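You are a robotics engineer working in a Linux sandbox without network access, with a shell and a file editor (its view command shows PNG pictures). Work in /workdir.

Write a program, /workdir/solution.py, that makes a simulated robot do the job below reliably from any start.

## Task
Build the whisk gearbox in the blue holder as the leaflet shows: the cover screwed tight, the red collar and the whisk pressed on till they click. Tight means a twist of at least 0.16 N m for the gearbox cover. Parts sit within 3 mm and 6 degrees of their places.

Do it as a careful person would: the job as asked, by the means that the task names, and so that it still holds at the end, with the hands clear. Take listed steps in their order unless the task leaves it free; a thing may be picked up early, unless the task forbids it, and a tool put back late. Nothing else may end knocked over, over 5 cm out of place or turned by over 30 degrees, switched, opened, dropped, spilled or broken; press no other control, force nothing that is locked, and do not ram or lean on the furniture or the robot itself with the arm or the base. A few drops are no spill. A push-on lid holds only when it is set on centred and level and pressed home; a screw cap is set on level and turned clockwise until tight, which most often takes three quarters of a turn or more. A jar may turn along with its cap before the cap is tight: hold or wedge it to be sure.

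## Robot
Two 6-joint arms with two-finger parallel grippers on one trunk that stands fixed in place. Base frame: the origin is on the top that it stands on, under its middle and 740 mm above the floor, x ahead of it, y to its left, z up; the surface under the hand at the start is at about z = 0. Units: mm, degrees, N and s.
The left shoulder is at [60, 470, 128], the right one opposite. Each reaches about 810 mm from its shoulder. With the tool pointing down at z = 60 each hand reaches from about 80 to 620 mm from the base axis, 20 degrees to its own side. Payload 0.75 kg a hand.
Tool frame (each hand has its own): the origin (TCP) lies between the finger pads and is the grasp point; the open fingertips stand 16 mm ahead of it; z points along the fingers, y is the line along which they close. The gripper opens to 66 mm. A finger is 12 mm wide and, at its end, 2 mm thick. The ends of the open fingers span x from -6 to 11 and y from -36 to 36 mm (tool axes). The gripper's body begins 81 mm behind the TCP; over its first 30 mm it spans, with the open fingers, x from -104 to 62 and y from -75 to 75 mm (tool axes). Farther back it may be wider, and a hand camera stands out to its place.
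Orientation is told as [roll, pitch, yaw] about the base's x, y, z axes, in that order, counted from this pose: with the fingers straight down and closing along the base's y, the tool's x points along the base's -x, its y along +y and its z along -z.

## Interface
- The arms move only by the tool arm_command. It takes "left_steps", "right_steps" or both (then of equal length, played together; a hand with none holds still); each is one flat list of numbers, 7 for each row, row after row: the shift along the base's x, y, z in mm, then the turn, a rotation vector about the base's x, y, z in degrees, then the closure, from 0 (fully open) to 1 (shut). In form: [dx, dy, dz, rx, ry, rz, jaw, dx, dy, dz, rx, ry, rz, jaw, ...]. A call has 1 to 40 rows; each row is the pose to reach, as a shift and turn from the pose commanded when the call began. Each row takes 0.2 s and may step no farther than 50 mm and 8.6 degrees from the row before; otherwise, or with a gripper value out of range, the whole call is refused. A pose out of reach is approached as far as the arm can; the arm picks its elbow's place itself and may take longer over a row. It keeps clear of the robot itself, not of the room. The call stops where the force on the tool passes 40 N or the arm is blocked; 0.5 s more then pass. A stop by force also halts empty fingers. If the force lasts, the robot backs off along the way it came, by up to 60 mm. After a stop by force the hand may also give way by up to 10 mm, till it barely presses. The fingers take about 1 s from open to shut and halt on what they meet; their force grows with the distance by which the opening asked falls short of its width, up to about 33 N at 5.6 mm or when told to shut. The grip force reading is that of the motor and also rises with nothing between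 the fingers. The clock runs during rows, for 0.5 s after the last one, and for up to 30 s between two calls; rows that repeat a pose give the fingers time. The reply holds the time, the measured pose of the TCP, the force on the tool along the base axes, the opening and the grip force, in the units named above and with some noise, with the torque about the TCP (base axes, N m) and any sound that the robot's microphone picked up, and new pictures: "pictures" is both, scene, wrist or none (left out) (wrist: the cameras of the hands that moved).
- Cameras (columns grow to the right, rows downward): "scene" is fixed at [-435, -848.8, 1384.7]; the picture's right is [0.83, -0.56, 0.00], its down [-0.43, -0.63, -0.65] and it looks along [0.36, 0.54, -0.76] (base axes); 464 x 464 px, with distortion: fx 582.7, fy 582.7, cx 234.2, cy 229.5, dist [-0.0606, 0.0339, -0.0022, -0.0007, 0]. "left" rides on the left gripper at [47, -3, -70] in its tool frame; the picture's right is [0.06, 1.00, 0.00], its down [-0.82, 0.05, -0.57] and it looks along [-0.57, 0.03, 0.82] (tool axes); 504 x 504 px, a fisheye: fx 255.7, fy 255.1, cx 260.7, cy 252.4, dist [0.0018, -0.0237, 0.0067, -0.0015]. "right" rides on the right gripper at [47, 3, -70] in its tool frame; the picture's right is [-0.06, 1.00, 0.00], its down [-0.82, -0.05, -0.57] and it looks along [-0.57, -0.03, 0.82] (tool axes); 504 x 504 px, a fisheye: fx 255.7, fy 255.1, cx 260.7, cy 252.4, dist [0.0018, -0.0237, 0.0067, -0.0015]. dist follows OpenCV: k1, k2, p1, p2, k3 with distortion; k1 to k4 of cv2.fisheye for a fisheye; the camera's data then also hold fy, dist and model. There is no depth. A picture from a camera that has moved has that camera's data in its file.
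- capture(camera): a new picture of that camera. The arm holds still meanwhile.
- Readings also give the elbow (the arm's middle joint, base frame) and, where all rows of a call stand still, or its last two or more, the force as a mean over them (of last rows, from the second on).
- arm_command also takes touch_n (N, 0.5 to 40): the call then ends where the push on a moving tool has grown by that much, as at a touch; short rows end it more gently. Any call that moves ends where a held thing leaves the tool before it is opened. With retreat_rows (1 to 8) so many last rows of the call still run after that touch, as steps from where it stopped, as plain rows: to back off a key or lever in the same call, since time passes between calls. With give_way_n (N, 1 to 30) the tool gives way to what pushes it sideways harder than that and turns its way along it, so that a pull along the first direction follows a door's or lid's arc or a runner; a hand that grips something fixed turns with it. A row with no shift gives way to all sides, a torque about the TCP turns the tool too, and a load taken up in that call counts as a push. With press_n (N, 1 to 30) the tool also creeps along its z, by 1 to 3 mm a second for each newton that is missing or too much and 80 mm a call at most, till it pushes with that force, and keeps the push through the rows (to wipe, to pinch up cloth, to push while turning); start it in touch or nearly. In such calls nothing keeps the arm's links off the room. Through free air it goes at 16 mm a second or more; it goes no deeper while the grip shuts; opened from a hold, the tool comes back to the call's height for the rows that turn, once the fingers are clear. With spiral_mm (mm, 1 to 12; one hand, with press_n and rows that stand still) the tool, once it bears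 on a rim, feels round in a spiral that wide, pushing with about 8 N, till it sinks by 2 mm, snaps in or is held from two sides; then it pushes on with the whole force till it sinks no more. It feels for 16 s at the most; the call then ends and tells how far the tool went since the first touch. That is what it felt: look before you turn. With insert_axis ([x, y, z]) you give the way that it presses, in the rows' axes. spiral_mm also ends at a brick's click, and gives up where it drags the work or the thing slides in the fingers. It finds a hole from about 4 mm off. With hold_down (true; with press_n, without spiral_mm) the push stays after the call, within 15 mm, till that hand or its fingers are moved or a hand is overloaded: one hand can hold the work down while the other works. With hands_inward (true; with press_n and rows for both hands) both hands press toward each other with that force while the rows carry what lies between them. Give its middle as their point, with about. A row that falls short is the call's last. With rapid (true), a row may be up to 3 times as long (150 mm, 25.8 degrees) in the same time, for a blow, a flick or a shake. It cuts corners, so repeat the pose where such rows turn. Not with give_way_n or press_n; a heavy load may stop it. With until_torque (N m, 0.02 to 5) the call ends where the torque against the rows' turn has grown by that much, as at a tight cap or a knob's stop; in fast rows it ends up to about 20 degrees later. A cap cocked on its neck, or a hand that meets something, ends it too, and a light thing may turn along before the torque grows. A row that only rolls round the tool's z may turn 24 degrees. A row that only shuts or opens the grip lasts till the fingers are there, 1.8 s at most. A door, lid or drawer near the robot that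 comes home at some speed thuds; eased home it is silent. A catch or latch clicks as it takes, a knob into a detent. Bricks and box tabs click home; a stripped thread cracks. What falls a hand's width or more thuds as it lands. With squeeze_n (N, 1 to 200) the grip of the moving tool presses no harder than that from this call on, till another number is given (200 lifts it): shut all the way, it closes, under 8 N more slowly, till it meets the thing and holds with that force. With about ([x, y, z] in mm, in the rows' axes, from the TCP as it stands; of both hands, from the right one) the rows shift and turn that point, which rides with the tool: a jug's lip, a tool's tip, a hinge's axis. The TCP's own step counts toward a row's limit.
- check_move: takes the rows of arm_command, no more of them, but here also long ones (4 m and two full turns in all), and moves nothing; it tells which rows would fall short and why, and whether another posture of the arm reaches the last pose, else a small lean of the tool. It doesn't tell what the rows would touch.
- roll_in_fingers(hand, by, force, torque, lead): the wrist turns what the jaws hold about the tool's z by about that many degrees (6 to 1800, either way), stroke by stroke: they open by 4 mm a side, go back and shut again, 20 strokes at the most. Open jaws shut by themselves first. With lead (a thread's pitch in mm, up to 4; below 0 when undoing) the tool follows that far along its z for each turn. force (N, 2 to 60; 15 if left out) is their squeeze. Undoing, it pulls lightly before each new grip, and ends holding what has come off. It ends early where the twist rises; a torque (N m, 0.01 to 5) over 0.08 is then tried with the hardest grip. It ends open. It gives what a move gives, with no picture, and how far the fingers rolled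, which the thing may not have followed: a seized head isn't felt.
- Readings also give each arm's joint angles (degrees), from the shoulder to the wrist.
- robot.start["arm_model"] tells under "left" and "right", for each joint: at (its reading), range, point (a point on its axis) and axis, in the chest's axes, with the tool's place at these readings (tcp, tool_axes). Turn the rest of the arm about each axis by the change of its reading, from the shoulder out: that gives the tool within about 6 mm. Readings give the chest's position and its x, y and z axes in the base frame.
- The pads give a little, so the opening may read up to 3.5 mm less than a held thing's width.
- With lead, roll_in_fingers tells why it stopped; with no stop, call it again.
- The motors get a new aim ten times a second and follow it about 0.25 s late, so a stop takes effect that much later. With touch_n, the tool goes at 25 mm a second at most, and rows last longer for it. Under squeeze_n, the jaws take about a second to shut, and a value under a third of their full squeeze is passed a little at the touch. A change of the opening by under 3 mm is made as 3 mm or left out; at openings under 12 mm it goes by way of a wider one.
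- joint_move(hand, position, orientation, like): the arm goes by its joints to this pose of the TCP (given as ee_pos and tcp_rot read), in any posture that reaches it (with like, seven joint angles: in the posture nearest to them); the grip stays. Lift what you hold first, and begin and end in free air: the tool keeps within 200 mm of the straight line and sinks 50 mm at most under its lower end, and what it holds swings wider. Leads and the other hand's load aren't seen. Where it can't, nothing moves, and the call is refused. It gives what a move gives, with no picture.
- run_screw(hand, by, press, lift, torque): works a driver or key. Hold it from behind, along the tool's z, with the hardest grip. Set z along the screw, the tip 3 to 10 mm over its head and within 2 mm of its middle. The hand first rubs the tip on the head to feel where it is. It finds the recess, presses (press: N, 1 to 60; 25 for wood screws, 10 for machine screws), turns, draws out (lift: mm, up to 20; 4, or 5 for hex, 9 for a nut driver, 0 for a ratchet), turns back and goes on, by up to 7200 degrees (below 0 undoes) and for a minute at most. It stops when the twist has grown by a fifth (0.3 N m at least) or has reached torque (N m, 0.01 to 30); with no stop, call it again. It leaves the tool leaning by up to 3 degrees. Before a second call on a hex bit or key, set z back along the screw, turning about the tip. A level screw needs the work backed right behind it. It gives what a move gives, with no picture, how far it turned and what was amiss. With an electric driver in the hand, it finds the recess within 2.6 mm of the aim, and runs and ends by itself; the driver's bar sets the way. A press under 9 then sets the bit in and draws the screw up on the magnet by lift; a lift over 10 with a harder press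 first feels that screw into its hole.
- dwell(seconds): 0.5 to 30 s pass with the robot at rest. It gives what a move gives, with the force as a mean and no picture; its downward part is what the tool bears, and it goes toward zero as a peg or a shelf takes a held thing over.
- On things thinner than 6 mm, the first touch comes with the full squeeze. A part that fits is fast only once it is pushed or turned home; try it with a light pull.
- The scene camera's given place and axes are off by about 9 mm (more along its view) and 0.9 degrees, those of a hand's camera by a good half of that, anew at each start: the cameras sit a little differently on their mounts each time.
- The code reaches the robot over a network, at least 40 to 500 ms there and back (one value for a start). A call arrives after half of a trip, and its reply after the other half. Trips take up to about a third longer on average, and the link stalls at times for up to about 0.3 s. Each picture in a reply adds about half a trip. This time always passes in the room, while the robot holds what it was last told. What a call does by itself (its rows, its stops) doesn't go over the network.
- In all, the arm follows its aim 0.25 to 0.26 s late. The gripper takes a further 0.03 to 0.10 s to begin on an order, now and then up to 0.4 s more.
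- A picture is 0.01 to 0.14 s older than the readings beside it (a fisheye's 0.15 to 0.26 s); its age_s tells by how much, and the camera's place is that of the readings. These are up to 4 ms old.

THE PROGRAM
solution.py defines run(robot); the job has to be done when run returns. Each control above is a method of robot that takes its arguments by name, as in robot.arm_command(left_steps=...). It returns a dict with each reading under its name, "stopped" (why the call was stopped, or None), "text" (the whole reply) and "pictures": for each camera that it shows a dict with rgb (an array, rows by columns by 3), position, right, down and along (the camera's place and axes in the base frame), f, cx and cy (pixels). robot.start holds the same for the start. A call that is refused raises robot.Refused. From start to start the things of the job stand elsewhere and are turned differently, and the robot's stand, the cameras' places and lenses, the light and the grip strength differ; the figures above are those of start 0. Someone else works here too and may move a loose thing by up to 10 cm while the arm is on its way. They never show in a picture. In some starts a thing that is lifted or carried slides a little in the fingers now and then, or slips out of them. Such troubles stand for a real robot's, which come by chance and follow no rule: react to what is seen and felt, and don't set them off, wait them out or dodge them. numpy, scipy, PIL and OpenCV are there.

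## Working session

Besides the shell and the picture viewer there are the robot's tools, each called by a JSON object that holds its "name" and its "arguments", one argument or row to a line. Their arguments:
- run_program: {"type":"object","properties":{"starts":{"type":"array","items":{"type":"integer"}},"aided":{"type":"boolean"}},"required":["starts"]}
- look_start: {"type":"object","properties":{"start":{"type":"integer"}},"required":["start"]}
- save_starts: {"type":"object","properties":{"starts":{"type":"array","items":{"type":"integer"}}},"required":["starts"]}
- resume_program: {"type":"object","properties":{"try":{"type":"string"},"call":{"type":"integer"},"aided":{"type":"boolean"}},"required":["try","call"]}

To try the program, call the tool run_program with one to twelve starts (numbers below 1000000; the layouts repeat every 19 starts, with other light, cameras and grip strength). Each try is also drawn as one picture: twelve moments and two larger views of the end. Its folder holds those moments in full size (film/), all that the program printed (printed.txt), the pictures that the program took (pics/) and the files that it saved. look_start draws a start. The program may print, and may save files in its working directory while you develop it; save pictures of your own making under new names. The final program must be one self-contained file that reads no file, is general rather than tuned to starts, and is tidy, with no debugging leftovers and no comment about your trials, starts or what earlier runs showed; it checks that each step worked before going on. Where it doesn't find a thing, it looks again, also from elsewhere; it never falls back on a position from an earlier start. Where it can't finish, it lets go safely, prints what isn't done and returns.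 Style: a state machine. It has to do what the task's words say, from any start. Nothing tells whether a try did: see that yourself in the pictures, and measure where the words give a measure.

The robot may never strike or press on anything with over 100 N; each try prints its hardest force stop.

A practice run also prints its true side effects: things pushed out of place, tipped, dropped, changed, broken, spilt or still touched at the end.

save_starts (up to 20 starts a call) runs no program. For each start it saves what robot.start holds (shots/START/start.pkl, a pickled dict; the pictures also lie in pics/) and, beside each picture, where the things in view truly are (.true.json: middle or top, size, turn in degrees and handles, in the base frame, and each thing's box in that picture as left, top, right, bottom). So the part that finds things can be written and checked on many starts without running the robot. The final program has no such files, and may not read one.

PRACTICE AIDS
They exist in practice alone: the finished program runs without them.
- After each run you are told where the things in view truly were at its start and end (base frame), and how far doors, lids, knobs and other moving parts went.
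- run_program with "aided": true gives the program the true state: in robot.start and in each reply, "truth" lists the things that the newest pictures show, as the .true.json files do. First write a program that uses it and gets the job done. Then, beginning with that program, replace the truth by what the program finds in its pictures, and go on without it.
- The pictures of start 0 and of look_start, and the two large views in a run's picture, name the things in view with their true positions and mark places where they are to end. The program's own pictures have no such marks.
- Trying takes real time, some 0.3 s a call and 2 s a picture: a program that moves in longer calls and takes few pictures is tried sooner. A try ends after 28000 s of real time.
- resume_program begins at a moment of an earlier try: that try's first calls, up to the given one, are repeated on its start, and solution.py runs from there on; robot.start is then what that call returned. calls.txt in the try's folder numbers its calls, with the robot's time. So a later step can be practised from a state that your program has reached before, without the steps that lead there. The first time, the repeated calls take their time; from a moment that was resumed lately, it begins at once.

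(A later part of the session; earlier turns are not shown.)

```bash
cd /workdir; cat src/50_parts.py src/55_kit.py
```

```text
# ---------------------------------------------------------------- parts

def silhouette(eye, centre, radius, low, high, colour, count=12):
    """The two sides of an upright cylinder, as seen from the eye."""
    spread = np.arccos(min(1.0, radius / length((eye - centre)[:2]))) / RAD
    feet = {side: centre + radius * towards(heading(eye - centre) + side * spread) for side in (1, -1)}
    return Edges.join(*(Edges.line(*(foot + np.outer([low, high][::side], Z)), colour, count, 1) for side, foot in feet.items()))


def pin_outlines(eye, pins):
    """The outlines of the deck's pins, as seen from the eye."""
    outlines = []
    for pin in pins:
        foot, cap = Edges.circle(1.9, 16, ANY, 12, pin), Edges.circle(1.7, 25, ANY, 12, pin)
        outlines += [foot[foot.wall_seen(eye) > 0], cap[cap.wall_seen(eye) < 0.1]]
        outlines += [silhouette(eye, pin, 1.9, 15.5, 25, ANY, 6)] if length((eye - pin)[:2]) > 15 else []
    return Edges.join(*outlines)


def by_pins(view, pose, span):
    """The deck's pose, turned by up to span degrees so that its x points to a pin."""
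    eye, angles = pose.inverse()(view.pose.p), np.arange(-span, span, 1.0)
    scores = [view.contrast(pin_outlines(eye, Holder.PINS @ turn(angle * Z).T).placed(pose), np.zeros((1, 3)))[0] for angle in angles]
    return spun(pose, angles[np.convolve(scores, np.hanning(9), 'same').argmax()])


class Shape:
    """A round part that stands with its foot at z = 0.

    drums: radius and top of its stacked cylinders; face: inner and outer radius, height and shade of its main face;
    rings: circles that show all round; rims: circles that show only where the wall below them is hidden;
    feet: the same, where the wall above them shows; rough: circles too ragged to measure by;
    walls: radius, bottom, top and colour of sides that show against the bench; pins: where pins stand on it;
    gauge: how much its size in one view is to be trusted for its distance, from 0 to 1.
    """

    def __init__(self, drums, face, rings=(), rims=(), feet=(), rough=(), walls=(), pins=(), blur=0.6, gauge=0.0):
        self.drums, self.face, self.walls, self.pins, self.blur, self.gauge = drums, face, walls, pins, blur, gauge
        self.rings, self.rims, self.feet, self.rough = ([Edges.circle(*circle) for circle in group]
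                                                        for group in (rings, rims, feet, rough))
        self.radius, self.height = max(radius for radius, _ in drums), drums[-1][1]

    def groups(self, pose, eye, rough):
        """The edges that show from the eye, feature by feature."""
        eye = pose.inverse()(eye)
        groups = self.rings + [rim[rim.wall_seen(eye) < 0.03] for rim in self.rims]
        groups += [foot[foot.wall_seen(eye) > 0.03] for foot in self.feet] + (self.rough if rough else [])
        groups += [pin_outlines(eye, self.pins)] if len(self.pins) else []
        for radius, low, high, colour in self.walls:
            groups += [silhouette(eye, np.zeros(3), radius, low, high, colour)] * bool(length(eye[:2]) > 2 * radius)
        for radius, top in self.drums:
            groups = [edges[(length(edges.points[:, :2]) < radius + 0.5)
                            | ~behind_cylinder(edges.points, eye, np.zeros(3), radius + 1, top)] for edges in groups]
        return [edges.placed(pose) for edges in groups if len(edges)]

    def hull(self, pose):
        feet = [0.0] + [top for _, top in self.drums]
        return pose(np.vstack([Edges.circle(radius + 1, z, ANY, 16).points
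                               for (radius, top), foot in zip(self.drums, feet) for z in (foot, top)]))

    def obstacles(self, pose):
        return [Obstacle(pose, pose.p[2] + top, radius=radius) for radius, top in self.drums]

    def resting(self, place, direction, heights):
        """The pose in which it rests at the place; heights gives what lies below."""
        return Pose(place, turn(direction * Z)).at_height(heights(place))

    def likeness(self, rgb):
        """How like the main face these colours are, from 0 to 1."""
        red, green, blue = np.moveaxis(np.log(rgb + 8), -1, 0)
        shade = np.array(self.face[3])
        spread = 0.13 + 0.3 * length(shade[:2])
        return np.exp(-0.5 * (((red - green - shade[0]) ** 2 + (blue - green - shade[1]) ** 2) / spread ** 2
                              + ((green - shade[2]) / 0.45) ** 2))

    def candidates(self, views, heights, obstacles):
        """Poses in which the part may stand, going by its main face alone."""
        inner, outer, height, _ = self.face
        above = Map(views, height + 3, 1.5 if outer < 20 else 2.5)
        radius = length(above.offsets(outer))
        score = above.mean(self.likeness(above.rgb), (radius >= inner) & (radius <= outer - 0.6))
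        score *= above.along(Edges.circle(outer, 0, ANY))
        poses = [self.resting(place, 0, heights) for place in above.peaks(score, 24, outer)]
        return [pose for pose in poses if obstacles.clearances(self.hull(pose + 4 * Z)).min() > -4.5][:8]

    def colouring(self, view, pose):
        """How well the main face's colour shows at this pose, from 0 to 1."""
        inner, outer, height, _ = self.face
        pixels = view.project(pose(Edges.circle((inner + outer) / 2, height, ANY, 24).points))
        return np.sort(self.likeness(view.colours(pixels[None])[0]) * view.is_clear(pixels))[8:].mean()

    def presence(self, view, pose):
        """How well the part's edges and colour show at this pose, from 0 to 1."""
        shares = [view.contrast(edges, np.zeros((1, 3)))[0] for edges in self.groups(pose, view.pose.p, True)]
        return float(np.sqrt(self.colouring(view, pose)) * np.prod(np.maximum(shares, 0.02)) ** (1 / len(shares)))

    def boldest(self, view, pose):
        """How well the best of its long edges shows at this pose, from 0 to 1."""
        groups = [edges for edges in self.groups(pose, view.pose.p, True) if len(edges) > 15]
        return max((view.contrast(edges, np.zeros((1, 3)))[0] for edges in groups), default=0.0)

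    def refit(self, view, pose, heights, span):
        """The pose within about span of this one in which the part rests in the view."""
        return self.locate(view, pose, (span, span, 0.1))[0]

    def sized(self, view, pose):
        """The pose at the distance that the part's size tells, and the share of its edges that fit there."""
        for _ in range(3):
            pose, fit = self.locate(view, pose, (1, 1, 3), pose)
        return pose, fit

    def gauged(self, view, pose):
        """The pose moved towards the distance that the part's size tells; a large difference is trusted more."""
        shift = self.sized(view, pose)[0].p - pose.p if self.gauge else np.zeros(3)
        distance = min(length(shift), 12)
        return pose + unit(shift) * (self.gauge * distance + 0.5 * max(0, distance - 3))

    def locate(self, view, pose, spans, frame=None):
        """Finds the part near the pose; gives its pose and the share of its edges that fit.

        spans: how far it may be shifted along the frame's axes and, if there are six, turned about them.
        It is searched for along the first two, and then measured along all.
        """
        frame = frame or Pose(pose.p)
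        grids = np.meshgrid(*(0.5 * np.arange(-int(2 * span), int(2 * span) + 1) for span in spans[:2]))
        offsets = np.stack([grid.ravel() for grid in grids], 1) @ frame.R.T[:2]
        scores = sum(view.contrast(edges, offsets) for edges in self.groups(pose, view.pose.p, True))
        offset = offsets[(scores - 1e-4 * length(offsets)).argmax()]
        pose, frame, view = pose + offset, frame + offset, view.blurred(self.blur)
        local, stiffness, change = frame.inverse() @ pose, np.diag(np.minimum(spans, 3.0) ** -2), np.zeros(6)
        for reach in (4, 3, 2, 2):
            edges = view.visible(Edges.join(*self.groups(pose, view.pose.p, False)))
            if len(edges) < 10:
                return pose, 0.0
            distance, slope, found = view.match(edges, reach, 4)
            slope = np.c_[slope @ frame.R, np.cross(edges.points - frame.p, slope) @ frame.R * RAD][:, :len(spans)]
            weight = edge_weights(distance, found, reach)
            change[:len(spans)] += np.linalg.solve(stiffness + slope.T @ (slope * weight[:, None]),
                                                   slope.T @ (weight * distance) - stiffness @ change[:len(spans)])
            pose = frame @ Pose(change[:3], turn(change[3:])) @ local
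        return pose, float((found & (np.abs(distance) < 0.8)).mean())


class Rod(Shape):
    """A slim round part that may lie on its side; its z runs from its tip.

    PROFILE: places along it and its radii there; BALANCE: the place where its weight acts;
    SIDES: radius, start, end, colour and number of points of the stretches whose sides show;
    STEPS: radius, place, colour and number of points of their ends; SLACK: how far a rough fit may be off along it.
    """

    PROFILE = BALANCE = SIDES = STEPS = SLACK = None

    def radii(self, along):
        return np.interp(along, *self.PROFILE)

    def hull(self, pose):
        return pose(np.vstack([Edges.circle(radius + 1, z, ANY, 8).points for z, radius in self.PROFILE.T]))

    def obstacles(self, pose):
        along = np.arange(0, self.height - 3, 6.0)
        return [Obstacle(Pose(point), point[2] + radius, radius=radius + 1)
                for point, radius in zip(pose(np.outer(along, Z)), self.radii(along + 3))]

    def resting(self, place, direction, heights):
        """The pose in which it lies with its balance point over the place."""
        along = np.arange(0.5, self.height, 1.0)
        under = heights(place * (1 - Z) + np.outer(along - self.BALANCE, towards(direction))) + np.minimum(self.radii(along), 20.7)
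        rises = np.arange(-14, 14.1, 0.25)
        balance = (under - np.outer(np.sin(rises * RAD), along - self.BALANCE)).max(1)
        axes = turn(direction * Z) @ turn((90 - rises[balance.argmin()]) * Y)
        return Pose([place[0], place[1], balance.min()], axes) + -self.BALANCE * axes[:, 2]

    def groups(self, pose, eye, rough):
        eye = pose.inverse()(eye)
        groups = [silhouette(eye, np.zeros(3), *side) for side in self.SIDES]
        for radius, z, colour, count in self.STEPS:
            angles = heading(eye) + np.linspace(-55, 55, count)
            groups.append(Edges(radius * towards(angles) + z * Z, towards(angles + 90), colour))
        return [edges.placed(pose) for edges in groups]

    def climb(self, views, pose, heights, step):
        """The lying pose near this one in which it shows best."""
        def rate(guess):
            return sum(self.presence(view, self.resting(guess, guess[2], heights)) for view in views)

        best, swing = np.r_[pose(self.BALANCE * Z)[:2], heading(pose.R[:, 2])], 140 / self.height * Z
        score = rate(best)
        while step > 0.4:
            along, across = towards([best[2], best[2] + 90])
            ways = np.array([2 * along, across, swing - 0.8 * across, swing + 0.5 * across])
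            guesses = best + step * np.vstack([ways, -ways])
            scores = [rate(guess) for guess in guesses]
            if max(scores) > score + 1e-3:
                best, score = guesses[np.argmax(scores)], max(scores)
            else:
                step /= 2
        return self.resting(best, best[2], heights)

    def refit(self, view, pose, heights, span):
        if is_upright(pose):
            return self.locate(view, pose, (min(span, 6), min(span, 6), 0.5))[0]
        pose = self.climb([view], pose, heights, span / 4)
        frame = Pose(pose(0.3 * self.height * Z), pose.R @ turn(-90 * Y))
        return self.locate(view, pose, (self.SLACK, 2, 1, 0.01, 1, 2), frame)[0]


class FallenPinion(Rod):
    """The pinion on its side or on its head: a brass head on a steel shaft."""

    PROFILE, BALANCE, SLACK = np.array([[0, 9, 9, 18], [2.3, 2.3, 6.3, 6.3]]), 12.0, 2
    SIDES = ((2.2, 0, 8.5, ANY, 6), (6.3, 9, 18, RED, 6))
    STEPS = ((1.5, 0, ANY, 3), (6.0, 9, RED, 8), (6.0, 18, -RED, 8))
    BRASS = (RED + BRIGHT - BLUE) / 2
    ENDS = {1: [Edges.circle(6.15, 18, BRASS)], -1: [Edges.circle(6.15, 9, -BRASS), Edges.circle(2.3, 0, ANY, 24)]}

    def __init__(self):
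        super().__init__([(2.5, 9), (6.3, 18)], (3, 5.7, 13.5, (0.15, -0.66, 4.9)), blur=1.8, gauge=0.5)

    def facing(self, pose, eye):
        """1 if the eye sees it nearly along its axis from the head's end, -1 if from the tip's end, and 0 if from the side."""
        cosine = unit(eye - pose(self.BALANCE * Z)) @ pose.R[:, 2]
        return int(np.sign(cosine)) if abs(cosine) > np.cos(40 * RAD) else 0

    def groups(self, pose, eye, rough):
        end = self.facing(pose, eye)
        return [ring.placed(pose) for ring in self.ENDS[end]] if end else super().groups(pose, eye, rough)

    def refit(self, view, pose, heights, span):
        if self.facing(pose, view.pose.p):
            return self.gauged(view, self.locate(view, pose, (span, span, 0.1), pose)[0])
        if pose.R[2, 2] < -0.9:
            return Shape.refit(self, view, pose, heights, span)
        return super().refit(view, pose, heights, span)

    def lying(self, view, head, heights):
        """The pose in which its side shows best, with its head near the line of sight through this point."""
        place = view.onto(head, heights(head) + 6)
        guesses = [self.resting(place - 1.5 * towards(direction), direction, heights) for direction in range(0, 360, 15)]
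        fits = (self.locate(view, guess, (4, 4, 0.1))[0] for guess in guesses)
        return max((fit for fit in fits if not self.facing(fit, view.pose.p)), key=functools.partial(self.presence, view))

    def upturned(self, view, head, heights):
        """The pose in which it stands on its head, with that near the line of sight through this point."""
        return self.refit(view, Pose(view.onto(head, heights(head) + 9) + 9 * Z, turn(180 * X)), heights, 2)

    def colouring(self, view, pose):
        if self.facing(pose, view.pose.p):
            return super().colouring(view, pose)
        head, shaft = (view.colours(view.project(pose(np.outer(np.arange(*span), Z)))[None]) for span in ((11, 17), (1, 6)))
        return self.likeness(head).mean() * (1 - np.maximum(greenness(shaft), self.likeness(shaft)).mean())


class Whisk(Rod):
    """The whisk, from the tip of the shank to the top of the balloon."""

    PROFILE = np.array([[0, 11, 11, 16, 16, 55, 55, 75, 95, 105, 114, 123, 131, 137, 139],
                        [2.4, 2.4, 5.0, 5.0, 6.85, 6.85, 4, 9.5, 17.5, 20.5, 21.5, 19.5, 14.5, 7, 1]])
    BALANCE, SLACK = 65.0, 18
    SIDES = ((2.4, 1, 11, ANY, 8), (5.0, 11, 16, ANY, 4), (6.85, 17, 48, ANY, 14))
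    STEPS = ((1.9, 0, ANY, 5), (5.0, 11, ANY, 9), (6.4, 16, ANY, 11), (4.2, 55, ANY, 7))

    def __init__(self):
        super().__init__([(6.85, 55), (21.5, 139)], None)
        self.wires = self.meridians(np.arange(60, 136, 4.0), 36)
        self.star = self.meridians(np.array([131, 133, 135, 136.5, 137.5, 138.3]), 6)

    def meridians(self, along, apart):
        """Lines so many degrees apart that run along the balloon like its wires."""
        lines = np.array([self.radii(along)[:, None] * towards(angle) + along[:, None] * Z for angle in range(0, 360, apart)])
        return Edges(lines.reshape(-1, 3), unit(np.gradient(lines, axis=1)).reshape(-1, 3), ANY)

    def candidates(self, views, heights, obstacles):
        """Poses in which it may lie, going by the run of its wires."""
        above, directions = Map(views, 20, 2.0), np.arange(0, 360, 8)
        above.seen *= [obstacles.distances(row * (1 - Z)).min(0) > 4 for row in above.points]
        wires = self.wires[self.wires.points[:, 0] > -1]
        scores = np.array([above.along(wires.placed(self.resting(np.zeros(3), direction, lambda points: 0)))
                           for direction in directions])
        poses = []
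        for place in above.peaks(scores.max(0), 4, 25):
            direction = directions[scores[:, (above.points == place).all(-1)].argmax()]
            poses += [self.resting(place, direction, heights), self.resting(place + 80 * towards(direction), direction + 180, heights)]
        return poses

    def presence(self, view, pose):
        """How well the wires and the handle show at this pose, from 0 to 1."""
        wires, handle = (view.alignment(edges, np.zeros((1, 3)))[0]
                         for edges in (self.wires.placed(pose), Edges.join(*self.groups(pose, view.pose.p, True)[:3])))
        axis = view.project(pose(np.outer(np.arange(2, 55, 3), Z)))
        return 0.6 * wires + 0.4 * handle - 0.3 * greenness(view.colours(axis[None])).mean()

    def crown(self, view, pose):
        """How far the crossing of its wires lies beside where it would if it stood so; None if it does not show."""
        offsets = np.array([[x, y, 0] for x in np.arange(-12, 12.1, 0.75) for y in np.arange(-12, 12.1, 0.75)])
        scores = view.alignment(self.star.placed(pose), offsets)
        return offsets[scores.argmax()] if scores.max() > 0.27 else None
LEANS = {lean: (lean / (10 if lean > 0 else 13)) ** 2 for lean in (0, 12, -12, 24, -24, 38, -38)}
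RIGHTING_LEAN = -52


class Part:
    """What is known beforehand of one kind of part.

    shape: how it looks standing loose; fallen: how it looks on its side, if it can fall;
    seated: the features to measure it by in the build, if others go onto it;
    width, grip: where the fingertips take it, as its width there and the height above its foot;
    meet, seat, release: the height of its foot where it first meets the build, where it is home and where it is let go;
    leans: the angles between its axis and the fingers at which it can be held, each with its cost;
    depth: how far the fingertips pass the grip.
    """

    def __init__(self, name, shape, width, grip, meet, seat, release=None, leans=LEANS, depth=0, fallen=None, seated=None):
        self.name, self.shape, self.fallen, self.width, self.grip = name, shape, fallen, width, grip
        self.meet, self.seat, self.release, self.leans, self.depth = meet, seat, release or seat, leans, depth
        self.seated = Shape(shape.drums, shape.face, **seated) if seated else shape

    def held(self, lean):
        """Its pose in the tool frame when it is held at this lean."""
        axes = tool_axes(0, -lean).T
        grip = max(self.grip, 2.5 + 5 * np.sin(abs(lean) * RAD))
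        return Pose(FINGERTIP - self.depth * Z - grip * axes[:, 2], axes)


PINION = Part('brass pinion', Shape(
    [(2.5, 9), (6.3, 18)], (0, 5.7, 18, (0.2, -0.55, 5.1)),
    rings=[(6.03, 18, RED + BRIGHT)], blur=1.8, gauge=0.4), 12, 13, 36, 27, release=32,
    leans={**LEANS, -45: 30, RIGHTING_LEAN: 32, -68: 40, -90: 40, -112: 45, -130: 50, 128: 50, 135: 50, 142: 50}, fallen=FallenPinion())
WHITE_PLANET = Part('white planet gear', Shape(
    [(7.6, 9)], (2.8, 6.8, 9, (0, 0.03, 5.5)),
    rings=[(2.05, 9, -BRIGHT, 24)], rough=[(6.9, 9, BRIGHT + RED)]), 13, 2.5, 46, 36)
BELL = Part('yellow bell gear', Shape(
    [(22.5, 12), (6.3, 26)], (9, 22.5, 12, (0.1, -0.6, 5.35)),
    rims=[(22.5, 12, -BLUE, 72)]), 45, 5.5, 46, 36)
DECK = Part('pin deck', Shape(
    [(25.6, 16)], (9, 25.6, 16, (0, 0.04, 5.2)),
    rings=[(6.8, 16, -BRIGHT, 36)], rims=[(25.6, 16, ANY, 72)]), 51, 7, 52, 36,
    seated=dict(rims=[(25.6, 16, ANY, 72)], pins=Holder.PINS))
BLACK_PLANET = Part('black planet gear', Shape(
    [(7.6, 9)], (2.8, 6.8, 9, (-0.08, 0.15, 4.25)),
    rims=[(6.9, 9, -BRIGHT)], feet=[(6.9, 0, -BRIGHT)], blur=1.8), 13, 2.5, 62, 52)
SPINDLE = Part('spindle gear', Shape(
    [(22.5, 12), (4.9, 40)], (9, 22.5, 12, (0, 0.04, 5.45)),
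    rings=[(3.0, 40, -BRIGHT, 24)], rims=[(22.5, 12, ANY, 72)], walls=[(4.9, 14, 38, -BRIGHT)]), 45, 4.5, 62, 53,
    seated=dict(rings=[(21.95, 12, BRIGHT, 90)], feet=[(4.9, 12, -BRIGHT, 36)]))
BUSH = Part('brass bush', Shape(
    [(7.7, 9)], (5.2, 7.7, 9, (0.08, -0.38, 5.15)),
    rings=[(7.7, 9, -BLUE), (5.2, 9, BLUE, 32)]), 15, 2.5, 93, 65)
BEARING = Part('spindle bearing', Shape(
    [(11.7, 8)], (5.5, 11.2, 8, (-0.02, 0.05, 4.7)),
    rings=[(10.2, 8, -BRIGHT), (7.2, 8, BRIGHT, 36), (5.3, 8, -BRIGHT, 32)]), 23, 2.5, 93, 74)
COVER = Part('gearbox cover', Shape(
    [(28.5, 42), (23, 51), (15, 59), (10.5, 68)], (0, 28.5, 42, (0.02, 0.03, 4.1)),
    rings=[(5.2, 68, -3 * BRIGHT, 36)], rims=[(28.5, 42, -BRIGHT, 72)]), 57, 33, 52, 32)
COLLAR = Part('nose collar', Shape(
    [(15, 10.5)], (6.5, 14.6, 10.5, (0.95, 0.08, 4.5)),
    rings=[(5.8, 10.5, -RED, 36)], rims=[(14.8, 10.2, RED)], walls=[(15.1, 0, 8.5, RED)]), 29, 3, 94, 87,
    seated=dict(rims=[(15, 10.2, RED)], walls=[(15.2, 0.5, 8.5, RED)]))
WHISK = Part('wire whisk', Whisk(), 13.5, 28, 93, 87, leans={46: 2.0, 54: 0.3, 62: 0.0, 70: 0.8, 78: 6.0, 90: 15.0}, depth=4.5)

# The leaflet's steps: each part, and its place in the holder's frame.
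AXIS = np.zeros(3)
STEPS = [(PINION, AXIS), *((WHITE_PLANET, pin) for pin in Holder.PINS), (BELL, AXIS), (DECK, AXIS),
         *((BLACK_PLANET, pin) for pin in Holder.PINS), (SPINDLE, AXIS), (BUSH, AXIS), (BEARING, AXIS),
         (COVER, AXIS), (COLLAR, AXIS), (WHISK, AXIS)]
CARRIERS = {BLACK_PLANET: DECK, BUSH: SPINDLE, BEARING: SPINDLE, WHISK: COLLAR}
SLACKS = {COVER: 10, COLLAR: 4.5, WHISK: 4.5}
HOMES = {COVER: 26, COLLAR: 86, WHISK: 81}
PRESS_OPENINGS = {COLLAR: 17, WHISK: 12}
PRESS_LEANS = {**LEANS, 50: 25.0, -50: 20.0}
PARTS = list(dict.fromkeys(part for part, _ in STEPS))
```

```bash
cd /workdir; cat src/60_bench.py; cat dev/y2.py dev/y1.py dev/build.sh
```

```text
# ---------------------------------------------------------------- the bench

# How well a part must show to be sure of it, to be worth a closer look, and to be confirmed from close by.
SURE, LIKELY, CONFIRMED = 0.45, 0.3, 0.25


class Thing:
    """A loose part and where it is."""

    def __init__(self, part, pose):
        self.part, self.pose = part, pose

    @property
    def shape(self):
        return self.part.shape if is_upright(self.pose) else self.part.fallen or self.part.shape


class Built:
    """A part in the holder; local is its place in the holder's frame, and done tells that it needs no more work."""

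    def __init__(self, part, holder, local):
        self.part, self.shape, self.holder, self.local, self.done = part, part.shape, holder, local, False

    @property
    def pose(self):
        return self.holder.pose @ self.local


class Bench:
    """What is known of the things on the bench."""

    def __init__(self):
        self.belief = Belief()
        self.holder = Holder(self.belief)
        self.block = Box(self.belief, (22, 70), 18, 18, RED + BRIGHT, [('bare', 44, 92), (None, 30, 80), ('pale', 17, 63)])
        self.boxes = [self.block] + [
            Box(self.belief, (110, 116), 17, 4, colour, [('bare', 140, 146), (None, 120, 126), (kind, 104, 110)])
            for kind, colour in (('blue', BLUE), ('pale', RED + BRIGHT))]
        self.fixtures = [self.holder] + self.boxes
        self.robot = [Obstacle(Pose([-10, 0, 0]), top, radius=radius) for radius, top in ((55, 65), (45, 120), (28, 600))]
        self.robot += [Obstacle(Pose([x, side * 470, 0]), top, radius=radius) for side in (1, -1)
                       for x, radius, top in ((60, 105, 30), (60, 85, 190), (-80, 85, 60))]
        self.leaflet = []
        self.loose, self.built, self.refuted = [], [], []
        self.surveyed = self.clicked = False

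    def learn(self, view, afresh, load):
        """Calibrates the view's arm by the fixtures that show in it; afresh, they are sought all over it."""
        fixtures, sighted = self.fixtures, {}
        self.holder.built = [(length(thing.local.p[:2]) + radius, thing.local.p[2] + top)
                             for thing in self.built for radius, top in thing.shape.drums]
        if afresh:
            above = Map([view], 18, 3.0)
            for fixture in fixtures:
                pose, score = above.match(fixture.looks, np.arange(-44, 45, 4))
                if score > 0.84:
                    sighted[fixture] = pose
        hints = {fixture: view.project(pose(fixture.rim.points)) for fixture, pose in sighted.items()}
        for box in self.boxes:
            self.belief.loosen(box.slot, [0.2, 0.2, 0.05])
        near = [fixture for fixture, pose in sighted.items() if length(pose.p - fixture.pose.p) < 70]
        view.eye.learn(view, [fixture for fixture in fixtures if fixture.known], {key: hints[key] for key in near}, load)
        for fixture, pose in sighted.items():
            if fixture not in view.matched and (fixture in self.boxes or not fixture.known):
                before, known, matched = self.belief.saved(), fixture.known, view.matched
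                fixture.put(pose)
                view.eye.learn(view, [fixture], {fixture: hints[fixture]}, load)
                if view.matched.get(fixture, (0, 0))[1] < 25:
                    self.belief.restore(before)
                    fixture.known = known
                view.matched.update(matched)

    def heights(self, points):
        """The height of what lies under these points, loose things left out."""
        heights = np.zeros(np.shape(points)[:-1])
        for fixture in self.boxes + [self.holder]:
            if fixture is self.holder:
                heights[(np.abs(fixture.pose.inverse()(points)[..., :2]) < fixture.PLATE).all(-1)] = fixture.PLATE_TOP
            heights[fixture.covers(points)] = fixture.top
            heights[fixture.covers(points, -6)] = fixture.floor
        return heights

    def obstacles(self, *but):
        """Everything known to stand on the bench, but for these things and fixtures."""
        obstacles = self.robot + self.leaflet
        for fixture in self.fixtures:
            obstacles += fixture.obstacles() if fixture.known and fixture not in but else []
        for thing in self.loose + self.built:
            obstacles += thing.shape.obstacles(thing.pose) if thing not in but else []
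            if thing.part is DECK and thing in self.built:
                obstacles += [Obstacle(Pose(pin), BLACK_PLANET.meet, radius=2) for pin in thing.pose(Holder.PINS)]
        return Obstacles(obstacles)

    def free_spots(self, thing):
        """Poses on the bench or in a tray in which a thing that was taken up can be set down, each with its cost."""
        obstacles, spots = self.obstacles(), []
        half = 0 if is_upright(thing.pose) and thing.part is not WHISK else thing.shape.height / 2
        shape = thing.shape
        for place in np.array([[x, y, 0] for x in range(110, 440, 35) for y in range(-280, 281, 35)], float):
            for direction in range(0, 360, 30):
                line = place + np.outer(np.linspace(-half, half, 15), towards(direction))
                room = obstacles.clearances(line).min() - shape.radius
                if room > 8 and np.ptp(self.heights(line)) == 0:
                    spots.append((length(place - thing.pose.p) / 100 + (40 / room) ** 2, place, direction))
        spots.sort(key=lambda spot: spot[0])
        return [(cost, shape.resting(place, direction, self.heights)) for cost, place, direction in spots[:150]]

    # -------------------------------------------------------- finding

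    def find_leaflet(self, views):
        """The leaflet is what leans back behind a long straight foot."""
        above = Map(views, 0, 3.0)
        above.seen *= above.points[..., 0] > self.holder.pose.p[0] + 60
        pose, score = above.match([('bare', 8, 205, -14), ('taken', 25, 205, 28)], np.arange(-30, 31, 2), 0.3)
        self.leaflet = [Obstacle(pose + 100 * pose.R[:, 0], 270, (105, 225), lean=0.6)] if score > 0.6 else []

    def sightings(self, part, views):
        """Poses in which a part of this kind shows in the views, each with how well it shows."""
        shape, found = part.shape, []
        poses = shape.candidates(views, self.heights, self.obstacles(self.block) if part is WHISK else self.obstacles())
        if part is WHISK:
            poses += [Pose(self.block.pose([0, y, 7])) for y in (-42.5, 42.5) if self.block.known]
            poses += [thing.pose.at_height(WHISK.seat) for thing in self.built if thing.part is COLLAR]
        for pose in poses:
            hull = shape.hull(pose)
            showing = [view for view in views if view.is_clear(view.project(hull)).mean() > 0.7]
            blur = {view: length(pose.p - view.pose.p) ** 2 / view.pose.p[2] for view in showing}
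            showing = [view for view in sorted(showing, key=blur.get)[:3] if blur[view] < min(1400, 1.7 * min(blur.values()))]
            if not showing:
                continue
            if is_upright(pose):
                fits = [shape.refit(view, pose, self.heights, 5) for view in showing]
            else:
                fits = [shape.climb(showing[:2], pose, self.heights, 4)] * len(showing)
            score = np.mean(sorted(shape.presence(view, fit) for view, fit in zip(showing, fits))[-2:])
            refutals = sum(old.part is part and length(old.pose.p - fits[0].p) < 8 for old in self.refuted)
            if refutals <= (score > SURE) and Obstacles(self.robot).clearances(shape.hull(fits[0])).min() > -10:
                like_screw = part is WHITE_PLANET and length(self.holder.pose(Holder.SCREWS) - fits[0].p).min() < 7
                found.append((score * (0.4 if like_screw else 1), Thing(part, fits[0])))
        return found

    def find(self, wanted, views, least):
        """Seeks those of the wanted parts in the views whose places are not known; tells if the first one's now is."""
        missing = list(wanted)
        for thing in self.loose:
            missing.remove(thing.part)
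        for kinds in ([part for part in PARTS if part is not WHISK], [WHISK]):
            found = [pair for part in kinds if part in missing for pair in self.sightings(part, views)]
            for score, thing in sorted(found, key=lambda pair: -pair[0]):
                apart = thing.part is WHISK or all(
                    length((thing.pose.p - other.pose.p)[:2]) > thing.shape.radius + other.shape.radius - 4
                    for other in self.loose if other.part is not WHISK)
                if score > least and thing.part in missing and apart:
                    missing.remove(thing.part)
                    self.loose.append(thing)
        return any(thing.part is wanted[0] for thing in self.loose)

    def survey(self, wanted, views):
        """Seeks the leaflet and all wanted parts anew, with the views placed as is now believed."""
        for view in views:
            view.eye.place(view)
        self.loose = []
        self.find_leaflet(views)
        self.find(wanted, views, LIKELY)

    def forget_absent(self, view):
        """Forgets the loose things that would show well in the view but do not."""
        for thing in list(self.loose):
            shape = thing.shape
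            if view.is_clear(view.project(shape.hull(thing.pose))).all() and length(thing.pose.p - view.pose.p) < 330:
                pose = thing.pose if thing.part is WHISK else shape.refit(view, thing.pose, self.heights, 5)
                if shape.presence(view, pose) < 0.12:
                    self.loose.remove(thing)

    def confirm(self, thing, view, span):
        """Measures where a loose thing is and whether it has fallen over, and tells whether it shows there."""
        shape, fallen = thing.shape, thing.part.fallen
        pose = shape.refit(view, thing.pose, self.heights, span)
        if thing.part is DECK:
            pose = by_pins(view, pose, 60)
        presence = max(shape.presence(view, pose), LIKELY * shape.boldest(view, pose))
        if fallen and shape is not fallen:
            (sized, fit), head = shape.sized(view, pose), pose(shape.height * Z)
            guesses = [fallen.lying(view, head, self.heights)] if fit < 0.7 else []
            guesses += [fallen.upturned(view, head, self.heights)] if sized.p[2] < self.heights(head) - 3 else []
            other = max(guesses, key=functools.partial(fallen.presence, view), default=None)
            if other and fallen.presence(view, other) > (CONFIRMED if fit < 0.7 else SURE):
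                pose, presence = other, 1.0
        if presence > CONFIRMED:
            thing.pose = shape.gauged(view, pose) if is_upright(pose) else pose
        return presence > CONFIRMED

    def refute(self, thing):
        """Gives up a loose thing; what was seen there will be less readily taken for it again."""
        self.loose.remove(thing)
        self.refuted.append(thing)

    # -------------------------------------------------------- the build

    def sight_built(self, thing, view):
        """Where a built part shows in the view, the share of its edges that fit there, and the view without later parts."""
        later = self.built[self.built.index(thing) + 1:]
        view = view.without(*(other.shape.hull(other.pose) for other in later))
        frame = Pose(thing.pose.p, turn(heading(thing.pose.p - view.pose.p) * Z))
        spans = (0.05 if thing.part is COLLAR and thing.done else 2.5, 2.5, 0.1)
        return *thing.part.seated.locate(view, thing.pose, spans, frame), view

    def shift_of(self, part, view):
        """How far a built part, which has some play, sits beside its place; None if it does not show well."""
        thing = next(thing for thing in self.built if thing.part is part)
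        pose, fit, _ = self.sight_built(thing, view)
        return (pose.p - thing.pose.p) * (1 - Z) if fit > 0.4 else None

    def showing(self, thing, view):
        """How well a built part shows in its place, from 0 to 1."""
        pose, _, view = self.sight_built(thing, view)
        return max(thing.part.seated.presence(view, pose), thing.shape.colouring(view, pose))
def on_start(b):
    rng = np.random.default_rng(int(b.robot.start['left_ee_pos'][0] * 10) + int(b.robot.start['right_ee_pos'][1] * -1000))
    plain, done = Build.carry, []
    def carry(self):
        if done or self.part is not PINION: return plain(self)
        done.append(1); arm, thing = self.arm, self.thing; old = thing.pose
        obstacles, outline, options = self.bench.obstacles(), hand_outline(26), []
        for _ in range(1500):
            place = old.p * [1, 1, 0] + rng.uniform(50, 100) * towards(rng.uniform(0, 360))
            if self.bench.heights(place) > 0 or obstacles.clearances(place + Z).min() < 22: continue
            tilt = rng.uniform(55, 110)
            pose = Pose(place + 22 * Z, turn(rng.uniform(0, 360) * Z) @ turn(tilt * rng.choice([-1, 1]) * Y)); pose = pose + -12 * pose.R[:, 2]
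            hand = pose @ self.held.inverse()
            if crowding(hand(outline), obstacles) < 20 and arm.awkwardness(hand, 50) < 20: options.append(Option(rng.random() - tilt / 40, arm, 0, hand, [], pose))
            if len(options) > 8: break
        pose = self.go_to_best(options).plan; note('DROP at', pose.p, np.degrees(np.arccos(pose.R[2, 2])))
        self.let_go(26, 50); self.go_home(arm); self.bench.loose.append(thing)
        return self.approach
    Build.carry = carry
    return b
def stop_at(b, state):
    return len(b.bench.built) == 1 and state.__name__ == 'complete' or b.robot.n > 200
def on_start(b):
    return b
#!/bin/bash
# build.sh [extra dev files...] : src/*.py + hooks + extras -> solution.py
cd /workdir; python - "$@" <<'PY'
import sys,glob
parts=[open(f).read().strip('\n') for f in sorted(glob.glob('src/*.py'))]
if len(sys.argv)>1: parts+=[open('dev/'+f+'.py').read().strip('\n') for f in ['hook']+sys.argv[1:]]
open('solution.py','w').write('\n\n\n'.join(parts)+'\n')
PY
python -m py_compile solution.py && wc -l solution.py
```

```bash
cd /workdir; cat src/40_arm.py; cat dev/replay.py dev/trace.py dev/sm.py
```

```text
# ---------------------------------------------------------------- arms

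FINGERTIP = np.array([4.1, 0.0, 15.6])
FULL_OPENING = 66.0


class Trouble(Exception):
    """A step did not work out; it may be tried again."""


class OutOfReach(Trouble):
    """No arm can get to a place."""


def finger_outline(opening, sides=(0, 1)):
    """Points on the fingers' inner (0) and outer (1) sides, in the tool frame."""
    z = np.r_[np.arange(16, -20, -4), np.arange(-24, -81, -8)]
    levels = [-81, -45, -15, 0, 16]
    rear, front, thickness = (np.interp(z, levels, sizes) for sizes in
                              ([-30, -23, -12.5, -7, -1], [30, 21, 15, 12, 9.3], [42, 33, 16, 9, 2.5]))
    return np.vstack([np.stack([x, finger * (opening / 2 + side * thickness), z], 1)
                      for finger in (1, -1) for x in (rear, (rear + front) / 2, front) for side in sides])


def hand_outline(opening):
    """Points on the fingers, the gripper's body, the camera and the wrist, in the tool frame."""
    body = np.stack(np.meshgrid(np.linspace(-104, 62, 9), np.linspace(-75, 75, 8), [-81, -125]), -1).reshape(-1, 3)
    camera = [[x, y, -60] for x in (42, 66) for y in (-20, 0, 20)]
    wrist = [Edges.circle(50, z, ANY, 10).points for z in (-160, -200, -240)]
    return np.vstack([finger_outline(min(opening, FULL_OPENING)), body, camera, *wrist])


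class Arm:
    """Moves one hand to true poses, allowing for the arm's errors and its joints' friction."""

    MOST_ROWS, MOST_INWARD_SWING, CRUISE = 40, 75.0, 85.0
    DEGREES_PER_NM = np.array([0.15, 0.15, 0.15, 0.3, 0.2, 0.5])

    def __init__(self, robot, side, bench):
        self.robot, self.side, self.bench = robot, side, bench
        self.chain = Chain(robot.start, side)
        self.sign = np.sign(self.chain.shoulder[1])
        self.home = Pose([240, 300 * self.sign, 200], tool_axes(-20 * self.sign))
        self.asked_opening = FULL_OPENING
        self.load = None
        self.read(robot.start)
        self.aims = self.idle_aims()
        self.eye = Eye(bench.belief, self.chain, self.picture, self.chain.forward(self.joints))
        self.eye.fit_fingers(self.picture, self.opening)

    def read(self, reply):
        self.reply, self.picture = reply, (reply.get('pictures') or {}).get(self.side)
        told = Pose(self.reading('ee_pos'), tool_axes(*self.reading('tcp_rot')[::-1]))
        rounded = self.reading('joint angles')[Chain.JOINTS]
        exact = self.chain.solve(told, rounded)
        self.joints = exact if exact is not None and np.abs(exact - rounded).max() < 0.5 else rounded
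        self.opening = float(self.reading('opening'))
        self.bench.clicked |= 'snap' in str(reply.get('heard'))

    def reading(self, name):
        return np.array(self.reply[f'{self.side}_{name}'], float)

    @property
    def true_joints(self):
        return self.joints + self.eye.bias(self.joints)

    @property
    def tool(self):
        return self.chain.forward(self.true_joints)

    def give(self, pose):
        """How far each joint's aim lies from it to bear the weight, and how far it must lead to overcome friction."""
        reach = length((pose.p - self.chain.shoulder)[:2])
        return (np.array([0, -0.0019 * reach, 0, 0, 0, 0]),
                np.array([0.12, max(0.25, 0.0026 * reach - 0.4), 0.37, 0.16, 0.22, 0.14]))

    def idle_aims(self):
        return self.joints + self.give(self.chain.forward(self.joints))[0]

    def line(self, goal, pace, start=None):
        """Poses along the straight way to the goal, at most pace mm apart."""
        start = start or self.tool
        gap = start.gap(goal)
        count = int(np.ceil(max(length(gap[:3]) / pace, length(gap[3:]) / 5, 1)))
        return [start.moved(gap * k / count) for k in range(1, count + 1)]

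    def bend(self, joints):
        """How far each joint's aim must lead for the fingertips to push down with one newton."""
        tool, points, axes = self.chain.links(joints)
        return self.DEGREES_PER_NM * dot(axes, np.cross(tool(FINGERTIP) - points, -Z)) / 1000

    def rows(self, poses, push=0.0):
        """The rows that take the tool through these poses, with the joints' aims and their readings in the last.

        push: the downward force that builds up on the way.
        """
        joints, true, origin, rows = self.joints, self.true_joints, self.chain.forward(self.aims), []
        lead = self.aims - joints - self.give(origin)[0]
        for pose, force in zip(poses, np.minimum(np.linspace(0, 1.4 * push, len(poses)), push)):
            true = self.chain.solve(pose, true)
            if true is None:
                raise Trouble('a place is out of reach')
            following = true - self.eye.bias(true - self.eye.bias(joints))
            sag, play = self.give(pose)
            sag = sag + force * self.bend(true)
            lead = np.clip(np.clip(lead, -play, play) + 12 * (following - joints), -play, play)
            joints = following
            row = np.r_[origin.gap(self.chain.forward(joints + sag + lead)), 1 - self.asked_opening / FULL_OPENING]
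            if rows and length(row[3:6] - rows[-1][3:6]) > 180:
                row[3:6] -= 360 * unit(row[3:6])
            rows.append(row)
        count = int(max(length(rows[0][:3]) / 45, length(rows[0][3:6]) / 8)) + 1
        easing = [np.r_[rows[0][:6] * k / count, rows[0][6]] for k in range(1, count)]
        return np.array(easing + rows), joints + sag + lead, joints

    def steps(self, rows):
        return {f'{self.side}_steps': [float(value) for value in np.ravel(rows)]}

    def follow(self, poses, look=False, rest=1, contact=False, push=0.0, **options):
        """Plays the poses, one a row; with contact, the hand may end pressed against something."""
        rows, aims, expected = self.rows(poses + poses[-1:] * (rest + look), push)
        if len(rows) > self.MOST_ROWS and len(poses) > 1:
            self.follow(poses[:len(poses) // 2], False, 0, contact, push, **options)
            if not self.reply['stopped']:
                self.follow(poses[len(poses) // 2:], look, rest, contact, push, **options)
            return
        self.read(self.robot.arm_command(**self.steps(rows), pictures='wrist' if look else 'none', **options))
        error, stopped = self.joints - expected, self.reply['stopped']
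        self.aims = aims if contact else aims + 0.4 * error / max(1.0, np.abs(error).max())
        if not stopped and ('out of reach' in self.reply['text'] or (np.abs(error).max() > 5 and not contact)):
            stopped = 'the arm falls short'
        if stopped:
            self.aims = self.idle_aims()
            harmless = 'torque' in stopped if 'until_torque' in options else 'left the tool' in stopped and self.load is None
            if not harmless:
                raise Trouble(stopped)
            if not contact:
                self.move(poses[-1], 5, look=look)

    def move(self, goal, pace=30.0, **options):
        self.follow(self.line(goal, pace), **options)

    def settle(self, goal, tolerance, pace=4.0):
        """Moves to the goal and corrects till it is within the tolerance along the tool's axes."""
        for count in range(7):
            self.move(goal, pace)
            miss = np.abs((goal.p - self.tool.p) @ goal.R)
            if (miss < np.multiply(tolerance, 1 + 0.1 * count)).all():
                return
            if count and miss.max() > 6:
                break
        raise Trouble('something is in the way of the hand')

    def stand(self, look=False, **options):
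        """A call whose rows stand still."""
        row = [0, 0, 0, 0, 0, 0, 1 - self.asked_opening / FULL_OPENING]
        self.read(self.robot.arm_command(**self.steps([row] * 3), pictures='wrist' if look else 'none', **options))

    def set_opening(self, opening, squeeze=200, look=False):
        """Works the fingers while the hand stands still."""
        self.asked_opening = min(opening, FULL_OPENING)
        self.stand(look, squeeze_n=squeeze)

    def look(self, afresh=False):
        """The hand camera's view from where the arm stands; afresh, the fixtures are sought all over it."""
        picture, self.picture = self.picture or self.robot.capture(camera=self.side)['pictures'][self.side], None
        view = self.eye.view(picture, self.joints, self.opening)
        self.bench.learn(view, afresh, self.load)
        return view

    def awkwardness(self, pose, rise=0.0, twist=0.0):
        """How ill the pose, and one as much higher as rise, suit the arm; twist is the wrist's roll wished for."""
        joints = self.chain.reach(pose + rise * Z)
        low = self.chain.reach(pose) if rise and joints is not None else joints
        if low is None:
            return np.inf
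        swing = joints[0] - self.eye.bias(joints)[0] - self.MOST_INWARD_SWING
        elbow, wrist = joints[2], min(joints[4], low[4])
        if swing > 0 or elbow < 18 or wrist < 15 or abs(joints[3] - low[3]) > 90:
            return np.inf
        strains = [(45 - elbow) / 10, (35 - wrist) / 8, (joints[4] - 104) / 6, swing + 2, abs(joints[5] - twist) / 70]
        return np.square(np.maximum(strains, 0)).sum()

    def route(self, goal, obstacles):
        """Poses that go up, across as low as is safe, and down to the goal."""
        start, best, least = self.tool, None, np.inf
        outline = hand_outline(max(self.opening, self.asked_opening))
        outline = outline if self.load is None else np.vstack([outline, self.load])
        for detour in ([], [self.home]):
            for height in np.arange(min(start.p[2], goal.p[2]), 300, 15):
                up, *others = (pose.at_height(max(height, pose.p[2])) for pose in (start, *detour, goal))
                joints = [self.chain.solve(up, self.true_joints)] + [self.chain.reach(pose) for pose in others]
                if any(angles is None for angles in joints) or height / 2 > least:
                    break
                joints[0] = np.clip(joints[0], *(self.chain.limits + self.eye.bias(joints[0])[:, None] + [4, -4]).T)
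                up = self.chain.forward(joints[0])
                across = [pose for ends in zip(joints, joints[1:]) for pose in self.chain.sweep(*ends, 30)]
                points = np.array([pose(outline) for pose in [up] + across])
                room = obstacles.clearances(points)
                low = max(0.0, self.CRUISE - points[..., 2].min(1).max()) * (length((goal.p - start.p)[:2]) > 60)
                cost = np.square(np.maximum(0, 25 - room)).sum() + height / 2 + 2 * low + 100 * len(detour)
                if room.min() > 2 and cost < least:
                    best, least = self.line(up, 15) + across + self.line(goal, 15, across[-1]), cost
        return best

    def can_follow(self, poses):
        """Whether the robot expects to get through these poses."""
        rows = self.rows(poses)[0]
        rows = rows[::-(len(rows) // self.MOST_ROWS + 1)][::-1]
        return 'fall short' not in self.robot.check_move(**self.steps(rows))['text']

    def travel(self, goal, obstacles, onward=(), **options):
        """Goes to the goal if there is a way there and on through the onward poses; tells whether it did."""
        poses = self.route(goal, obstacles)
        if poses is None or not self.can_follow(poses + list(onward)):
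            return False
        self.follow(poses, **options)
        return True
from load import *
import load, io, contextlib
G=load.__dict__
class Done(BaseException): pass
class Fake:
    class Refused(Exception): pass
    def __init__(s,L,i=0,stop=None): s.L=L; s.start=L[0][2]; s.n=i; s.stop=stop or len(L)-1; s.truth={}; s.last=L[i][2]
    def __getattr__(s,name):
        if name.startswith('__'): raise AttributeError(name)
        def call(**k):
            s.n+=1
            if s.n>s.stop: raise Done()
            n,_,o=s.L[s.n]
            if n!=name: print('diverged at',s.n,n,name); raise Done()
            if 'refused' in o: raise s.Refused(o['refused'])
            if o.get('truth'): s.truth=o['truth']
            if 'left_ee_pos' in o: s.last=o
            return o
        return call
os.makedirs('/tmp/rp',exist_ok=True); _c=os.getcwd(); os.chdir('/tmp/rp')
for _f in ('hook','trace'): exec(compile(open(f'/workdir/dev/{_f}.py').read(),_f,'exec'),G)
os.chdir(_c); G['note']=print; np.set_printoptions(precision=1)
VIEWS={}
_look=Arm.look
def _spy(self,*a,**k):
    v=_look(self,*a,**k); VIEWS[self.robot.n]=v; return v
Arm.look=_spy
def restore(run,n,stop=None):
    "the Build at call n of the run, on a fake robot; and its next state"
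    R=Fake(readlog(run),n,stop); name,b=G['load_state'](f'/workdir/runs/{run}/state_{n}.pkl',R); b.__dict__={**dict(shift=np.zeros(3),standing=False,first_hold=b.held),**b.__dict__}; b.bench.fixtures=[b.bench.holder]+b.bench.boxes; return b,getattr(b,name)
def play(run,n,stop=None,states=99,quiet=False):
    b,state=restore(run,n,stop)
    try:
        for _ in range(states):
            name=state.__name__; state=state()
            if not quiet: G['tell'](b,b.robot,name)
            if not state: break
    except Done: pass
    except Trouble as t: print('trouble',t)
    return b
def zoom(v,p,half=60,sc=4,pts=(),flip=True):
    im=draw(v,pts,sc=sc,r=14); c=np.clip(v.project(np.asarray(p,float)).astype(int),half,504-half)
    im=im[(c[1]-half)*sc:(c[1]+half)*sc,(c[0]-half)*sc:(c[0]+half)*sc]; return np.ascontiguousarray(im[::-1,::-1] if flip else im)
import time, types
def _key(o): return '%.2f_%.1f_%.1f' % (o['clock'], o['left_ee_pos'][0], o['right_ee_pos'][0])
class _P(pickle.Pickler):
    def persistent_id(s, o):
        if isinstance(o, Logged): return ('robot',)
        if isinstance(o, Part): return ('part', PARTS.index(o))
        if isinstance(o, type) and globals().get(o.__name__) is o: return ('class', o.__name__)
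        if isinstance(o, types.MethodType) and isinstance(o.__self__, Build): return ('method', o.__name__)
class _U(pickle.Unpickler):
    def persistent_load(s, k):
        return s.robot if k[0] == 'robot' else PARTS[k[1]] if k[0] == 'part' else globals()[k[1]] if k[0] == 'class' else k[1]
def load_state(path, robot):
    u = _U(open(path, 'rb')); u.robot = robot; return u.load()
def said(a): return ' | '.join(l for l in a.reply['text'].split('\n') if not l.startswith(('stops so', 'left_', 'right_', 'chest', 'right joints allow', 'left joints', 'right joints', 'clock', 'truth')))[:300]
def truth_of(robot, name, near):
    c = [t for t in robot.truth if t['name'] == name]
    if not c: return None
    return min(c, key=lambda t: length(np.array(t['centre'][:2]) - near[:2]))
SEEN = []
def tell(b, robot, name):
    a = b.arm; s = f'{robot.n:4d} t{robot.last["clock"]:6.1f} {name:10s}'; seen = ' '.join(SEEN); SEEN.clear()
    if name in ('next_step', 'complete'): return
    if b.thing is None or name in ('search', 'survey', 'finish'):
        return note(s, [(t.part.name[:7], t.pose.p.round().astype(int).tolist()) for t in b.bench.loose] if name in ('search', 'survey') else '')
    part = b.bench.built[-1].part if name in ('screw', 'press', 'reach_top', 'reach_cover') else b.part
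    s += f' {part.name[:12]:12s} {a.side[0]} op{a.opening:5.1f} F{a.reading("force")}'
    if name in ('approach', 'close_in', 'grasp', 'put_down', 'carry', 'reach_top', 'reach_cover'): s += f' lean{np.degrees(np.arccos(-a.tool.R[2, 2])):.0f}'
    if name in ('approach', 'close_in', 'put_down'): s += f' at{b.thing.pose.p}' + ('' if is_upright(b.thing.pose) else f' lying{heading(b.thing.pose.R[:, 2]):.0f}')
    if name == 'grasp': s += f' held{b.held.p}' + ('' if b.direct else ' INDIRECT')
    if name in ('carry', 'aim', 'land', 'push_in', 'lift_again'):
        s += f' miss{b.miss()} held{b.held.p} tilt{np.degrees(np.arccos(min(1, (a.tool @ b.held).R[2, 2]))):.1f}'
    if name == 'screw': s += f' turned{b.turned}'
    t = truth_of(robot, part.name, a.tool.p) if robot.truth else None
    if t: s += f' TRUE{[int(c) for c in t["centre"]]} z{int(t["foot_top_z"][0])} tilt{t["tilt"]} yaw{int(t["yaw"])}'
    note(s, seen, said(a) if name in ('land', 'press', 'screw', 'push_in') else '')
def _spy_on(cls, name, show):
    plain = getattr(cls, name)
    def spied(self, *a, **k):
        o = plain(self, *a, **k); SEEN.append(show(o, self, *a)); return o
    setattr(cls, name, spied)
_spy_on(Bench, 'confirm', lambda o, s, t, v, *a: f'presence{t.shape.presence(v, t.pose):.2f}{"" if o else " NO"}')
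_spy_on(Bench, 'sight_built', lambda o, s, t, v: f'{t.part.name[:4]}{s.holder.pose.R.T @ (o[0].p - t.pose.p)}fit{o[1]:.2f}')
_spy_on(Whisk, 'crown', lambda o, *a: f'crown{o}')
_spy_on(Bench, 'showing', lambda o, *a: f'showing{o:.2f}')
def run(robot):
    T0 = time.time()
    robot = Logged(robot); os.makedirs('/tmp/states', exist_ok=True)
    if robot.start['clock'] > 0:
        off = lambda f: np.abs((np.array(os.path.basename(f)[:-4].split('_'), float) - np.array(_key(robot.start).split('_'), float)) * [10, 1, 1]).sum()
        path = min(glob.glob('/tmp/states/*.pkl'), key=off); assert off(path) < 1.5, 'no state saved here'
        name, b = load_state(path, robot); state = getattr(b, name)
    else:
        b = Build(robot); state = b.survey
    b = globals().get('on_start', lambda b: b)(b)
    while state:
        if b.troubles > MOST_TROUBLES: state = b.finish
        name = state.__name__
        for path in (f'/tmp/states/{_key(robot.last)}.pkl', f'state_{robot.n}.pkl'):
            if robot.n and not os.path.exists(path):
                with open(path, 'wb') as f: _P(f).dump((name, b))
        t0 = time.process_time()
        try:
            state = state(); tell(b, robot, name)
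        except (Trouble, robot.Refused) as trouble:
            note(robot.n, 'TROUBLE in', name, trouble, *SEEN); SEEN.clear()
            try: state = b.recover(trouble)
            except Exception: note(traceback.format_exc()); return
        except Exception: note(traceback.format_exc()); return
        if time.process_time() - t0 > 8: note('     cpu', round(time.process_time() - t0))
        if (robot.n > 800 or time.time() - T0 > 4200) and state and state.__name__ != 'finish': note('WATCHDOG'); state = b.finish
        if globals().get('stop_at', lambda b, s: False)(b, state): return note('stopped as planned', robot.n)
_follow = Arm.follow
def _traced_follow(self, poses, *a, **k):
    _follow(self, poses, *a, **k); self.last_error = poses[-1].gap(self.tool)
    with open('moves.txt', 'a') as f: print(self.robot.n, self.side[0], len(poses), 'goal', poses[-1].p, 'err', self.last_error, 'F', self.reading('force'), 'op', self.opening, 'q', self.joints, {k: v for k, v in k.items() if k in ('push', 'contact')} or '', said(self)[:80], file=f)
Arm.follow = _traced_follow
"compact story of each try of a run: per part the states, as letters"
import sys,glob,re
for d in sorted(glob.glob(f'/workdir/runs/{sys.argv[1]}*'),key=lambda d:int(d.split('start')[1].split('_')[0])):
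    out=[];cur=None;cpu=0
    for l in open(d+'/out.txt'):
        w=l.split()
        if not w: continue
        if w[0]=='cpu': cpu+=int(w[1]); continue
        if 'TROUBLE' in l: out.append(f'[{w[0]} {w[3]}: {" ".join(w[4:])[:34]}]'); continue
        if 'Error' in l: out.append('!!'+l.strip()[:80]); continue
        m=re.match(r'\s*(\d+) t\s*([\d.]+) (\w+)\s*(\S+ \S+)?',l)
        if not m: continue
        n,t,s,p=m.groups()
        if s=='approach' and p!=cur: cur=p; out.append(f' {p.split()[0][:2]}{p.split()[1][:2]}@{n}:')
        if s=='release': cur=None
        out.append({'approach':'','close_in':'','push_in':'i','grasp':'g','carry':'','aim':'','land':'L','lift_again':'^','release':'.','search':'S','put_down':'P','back_off':'b','screw':'s','reach_cover':'R','reach_top':'T','press':'p','survey':'','finish':'F'}.get(s,s))
    print(d.split('/')[-1],''.join(out)[:int(sys.argv[2]) if len(sys.argv)>2 else 700],'cpu',cpu)
```

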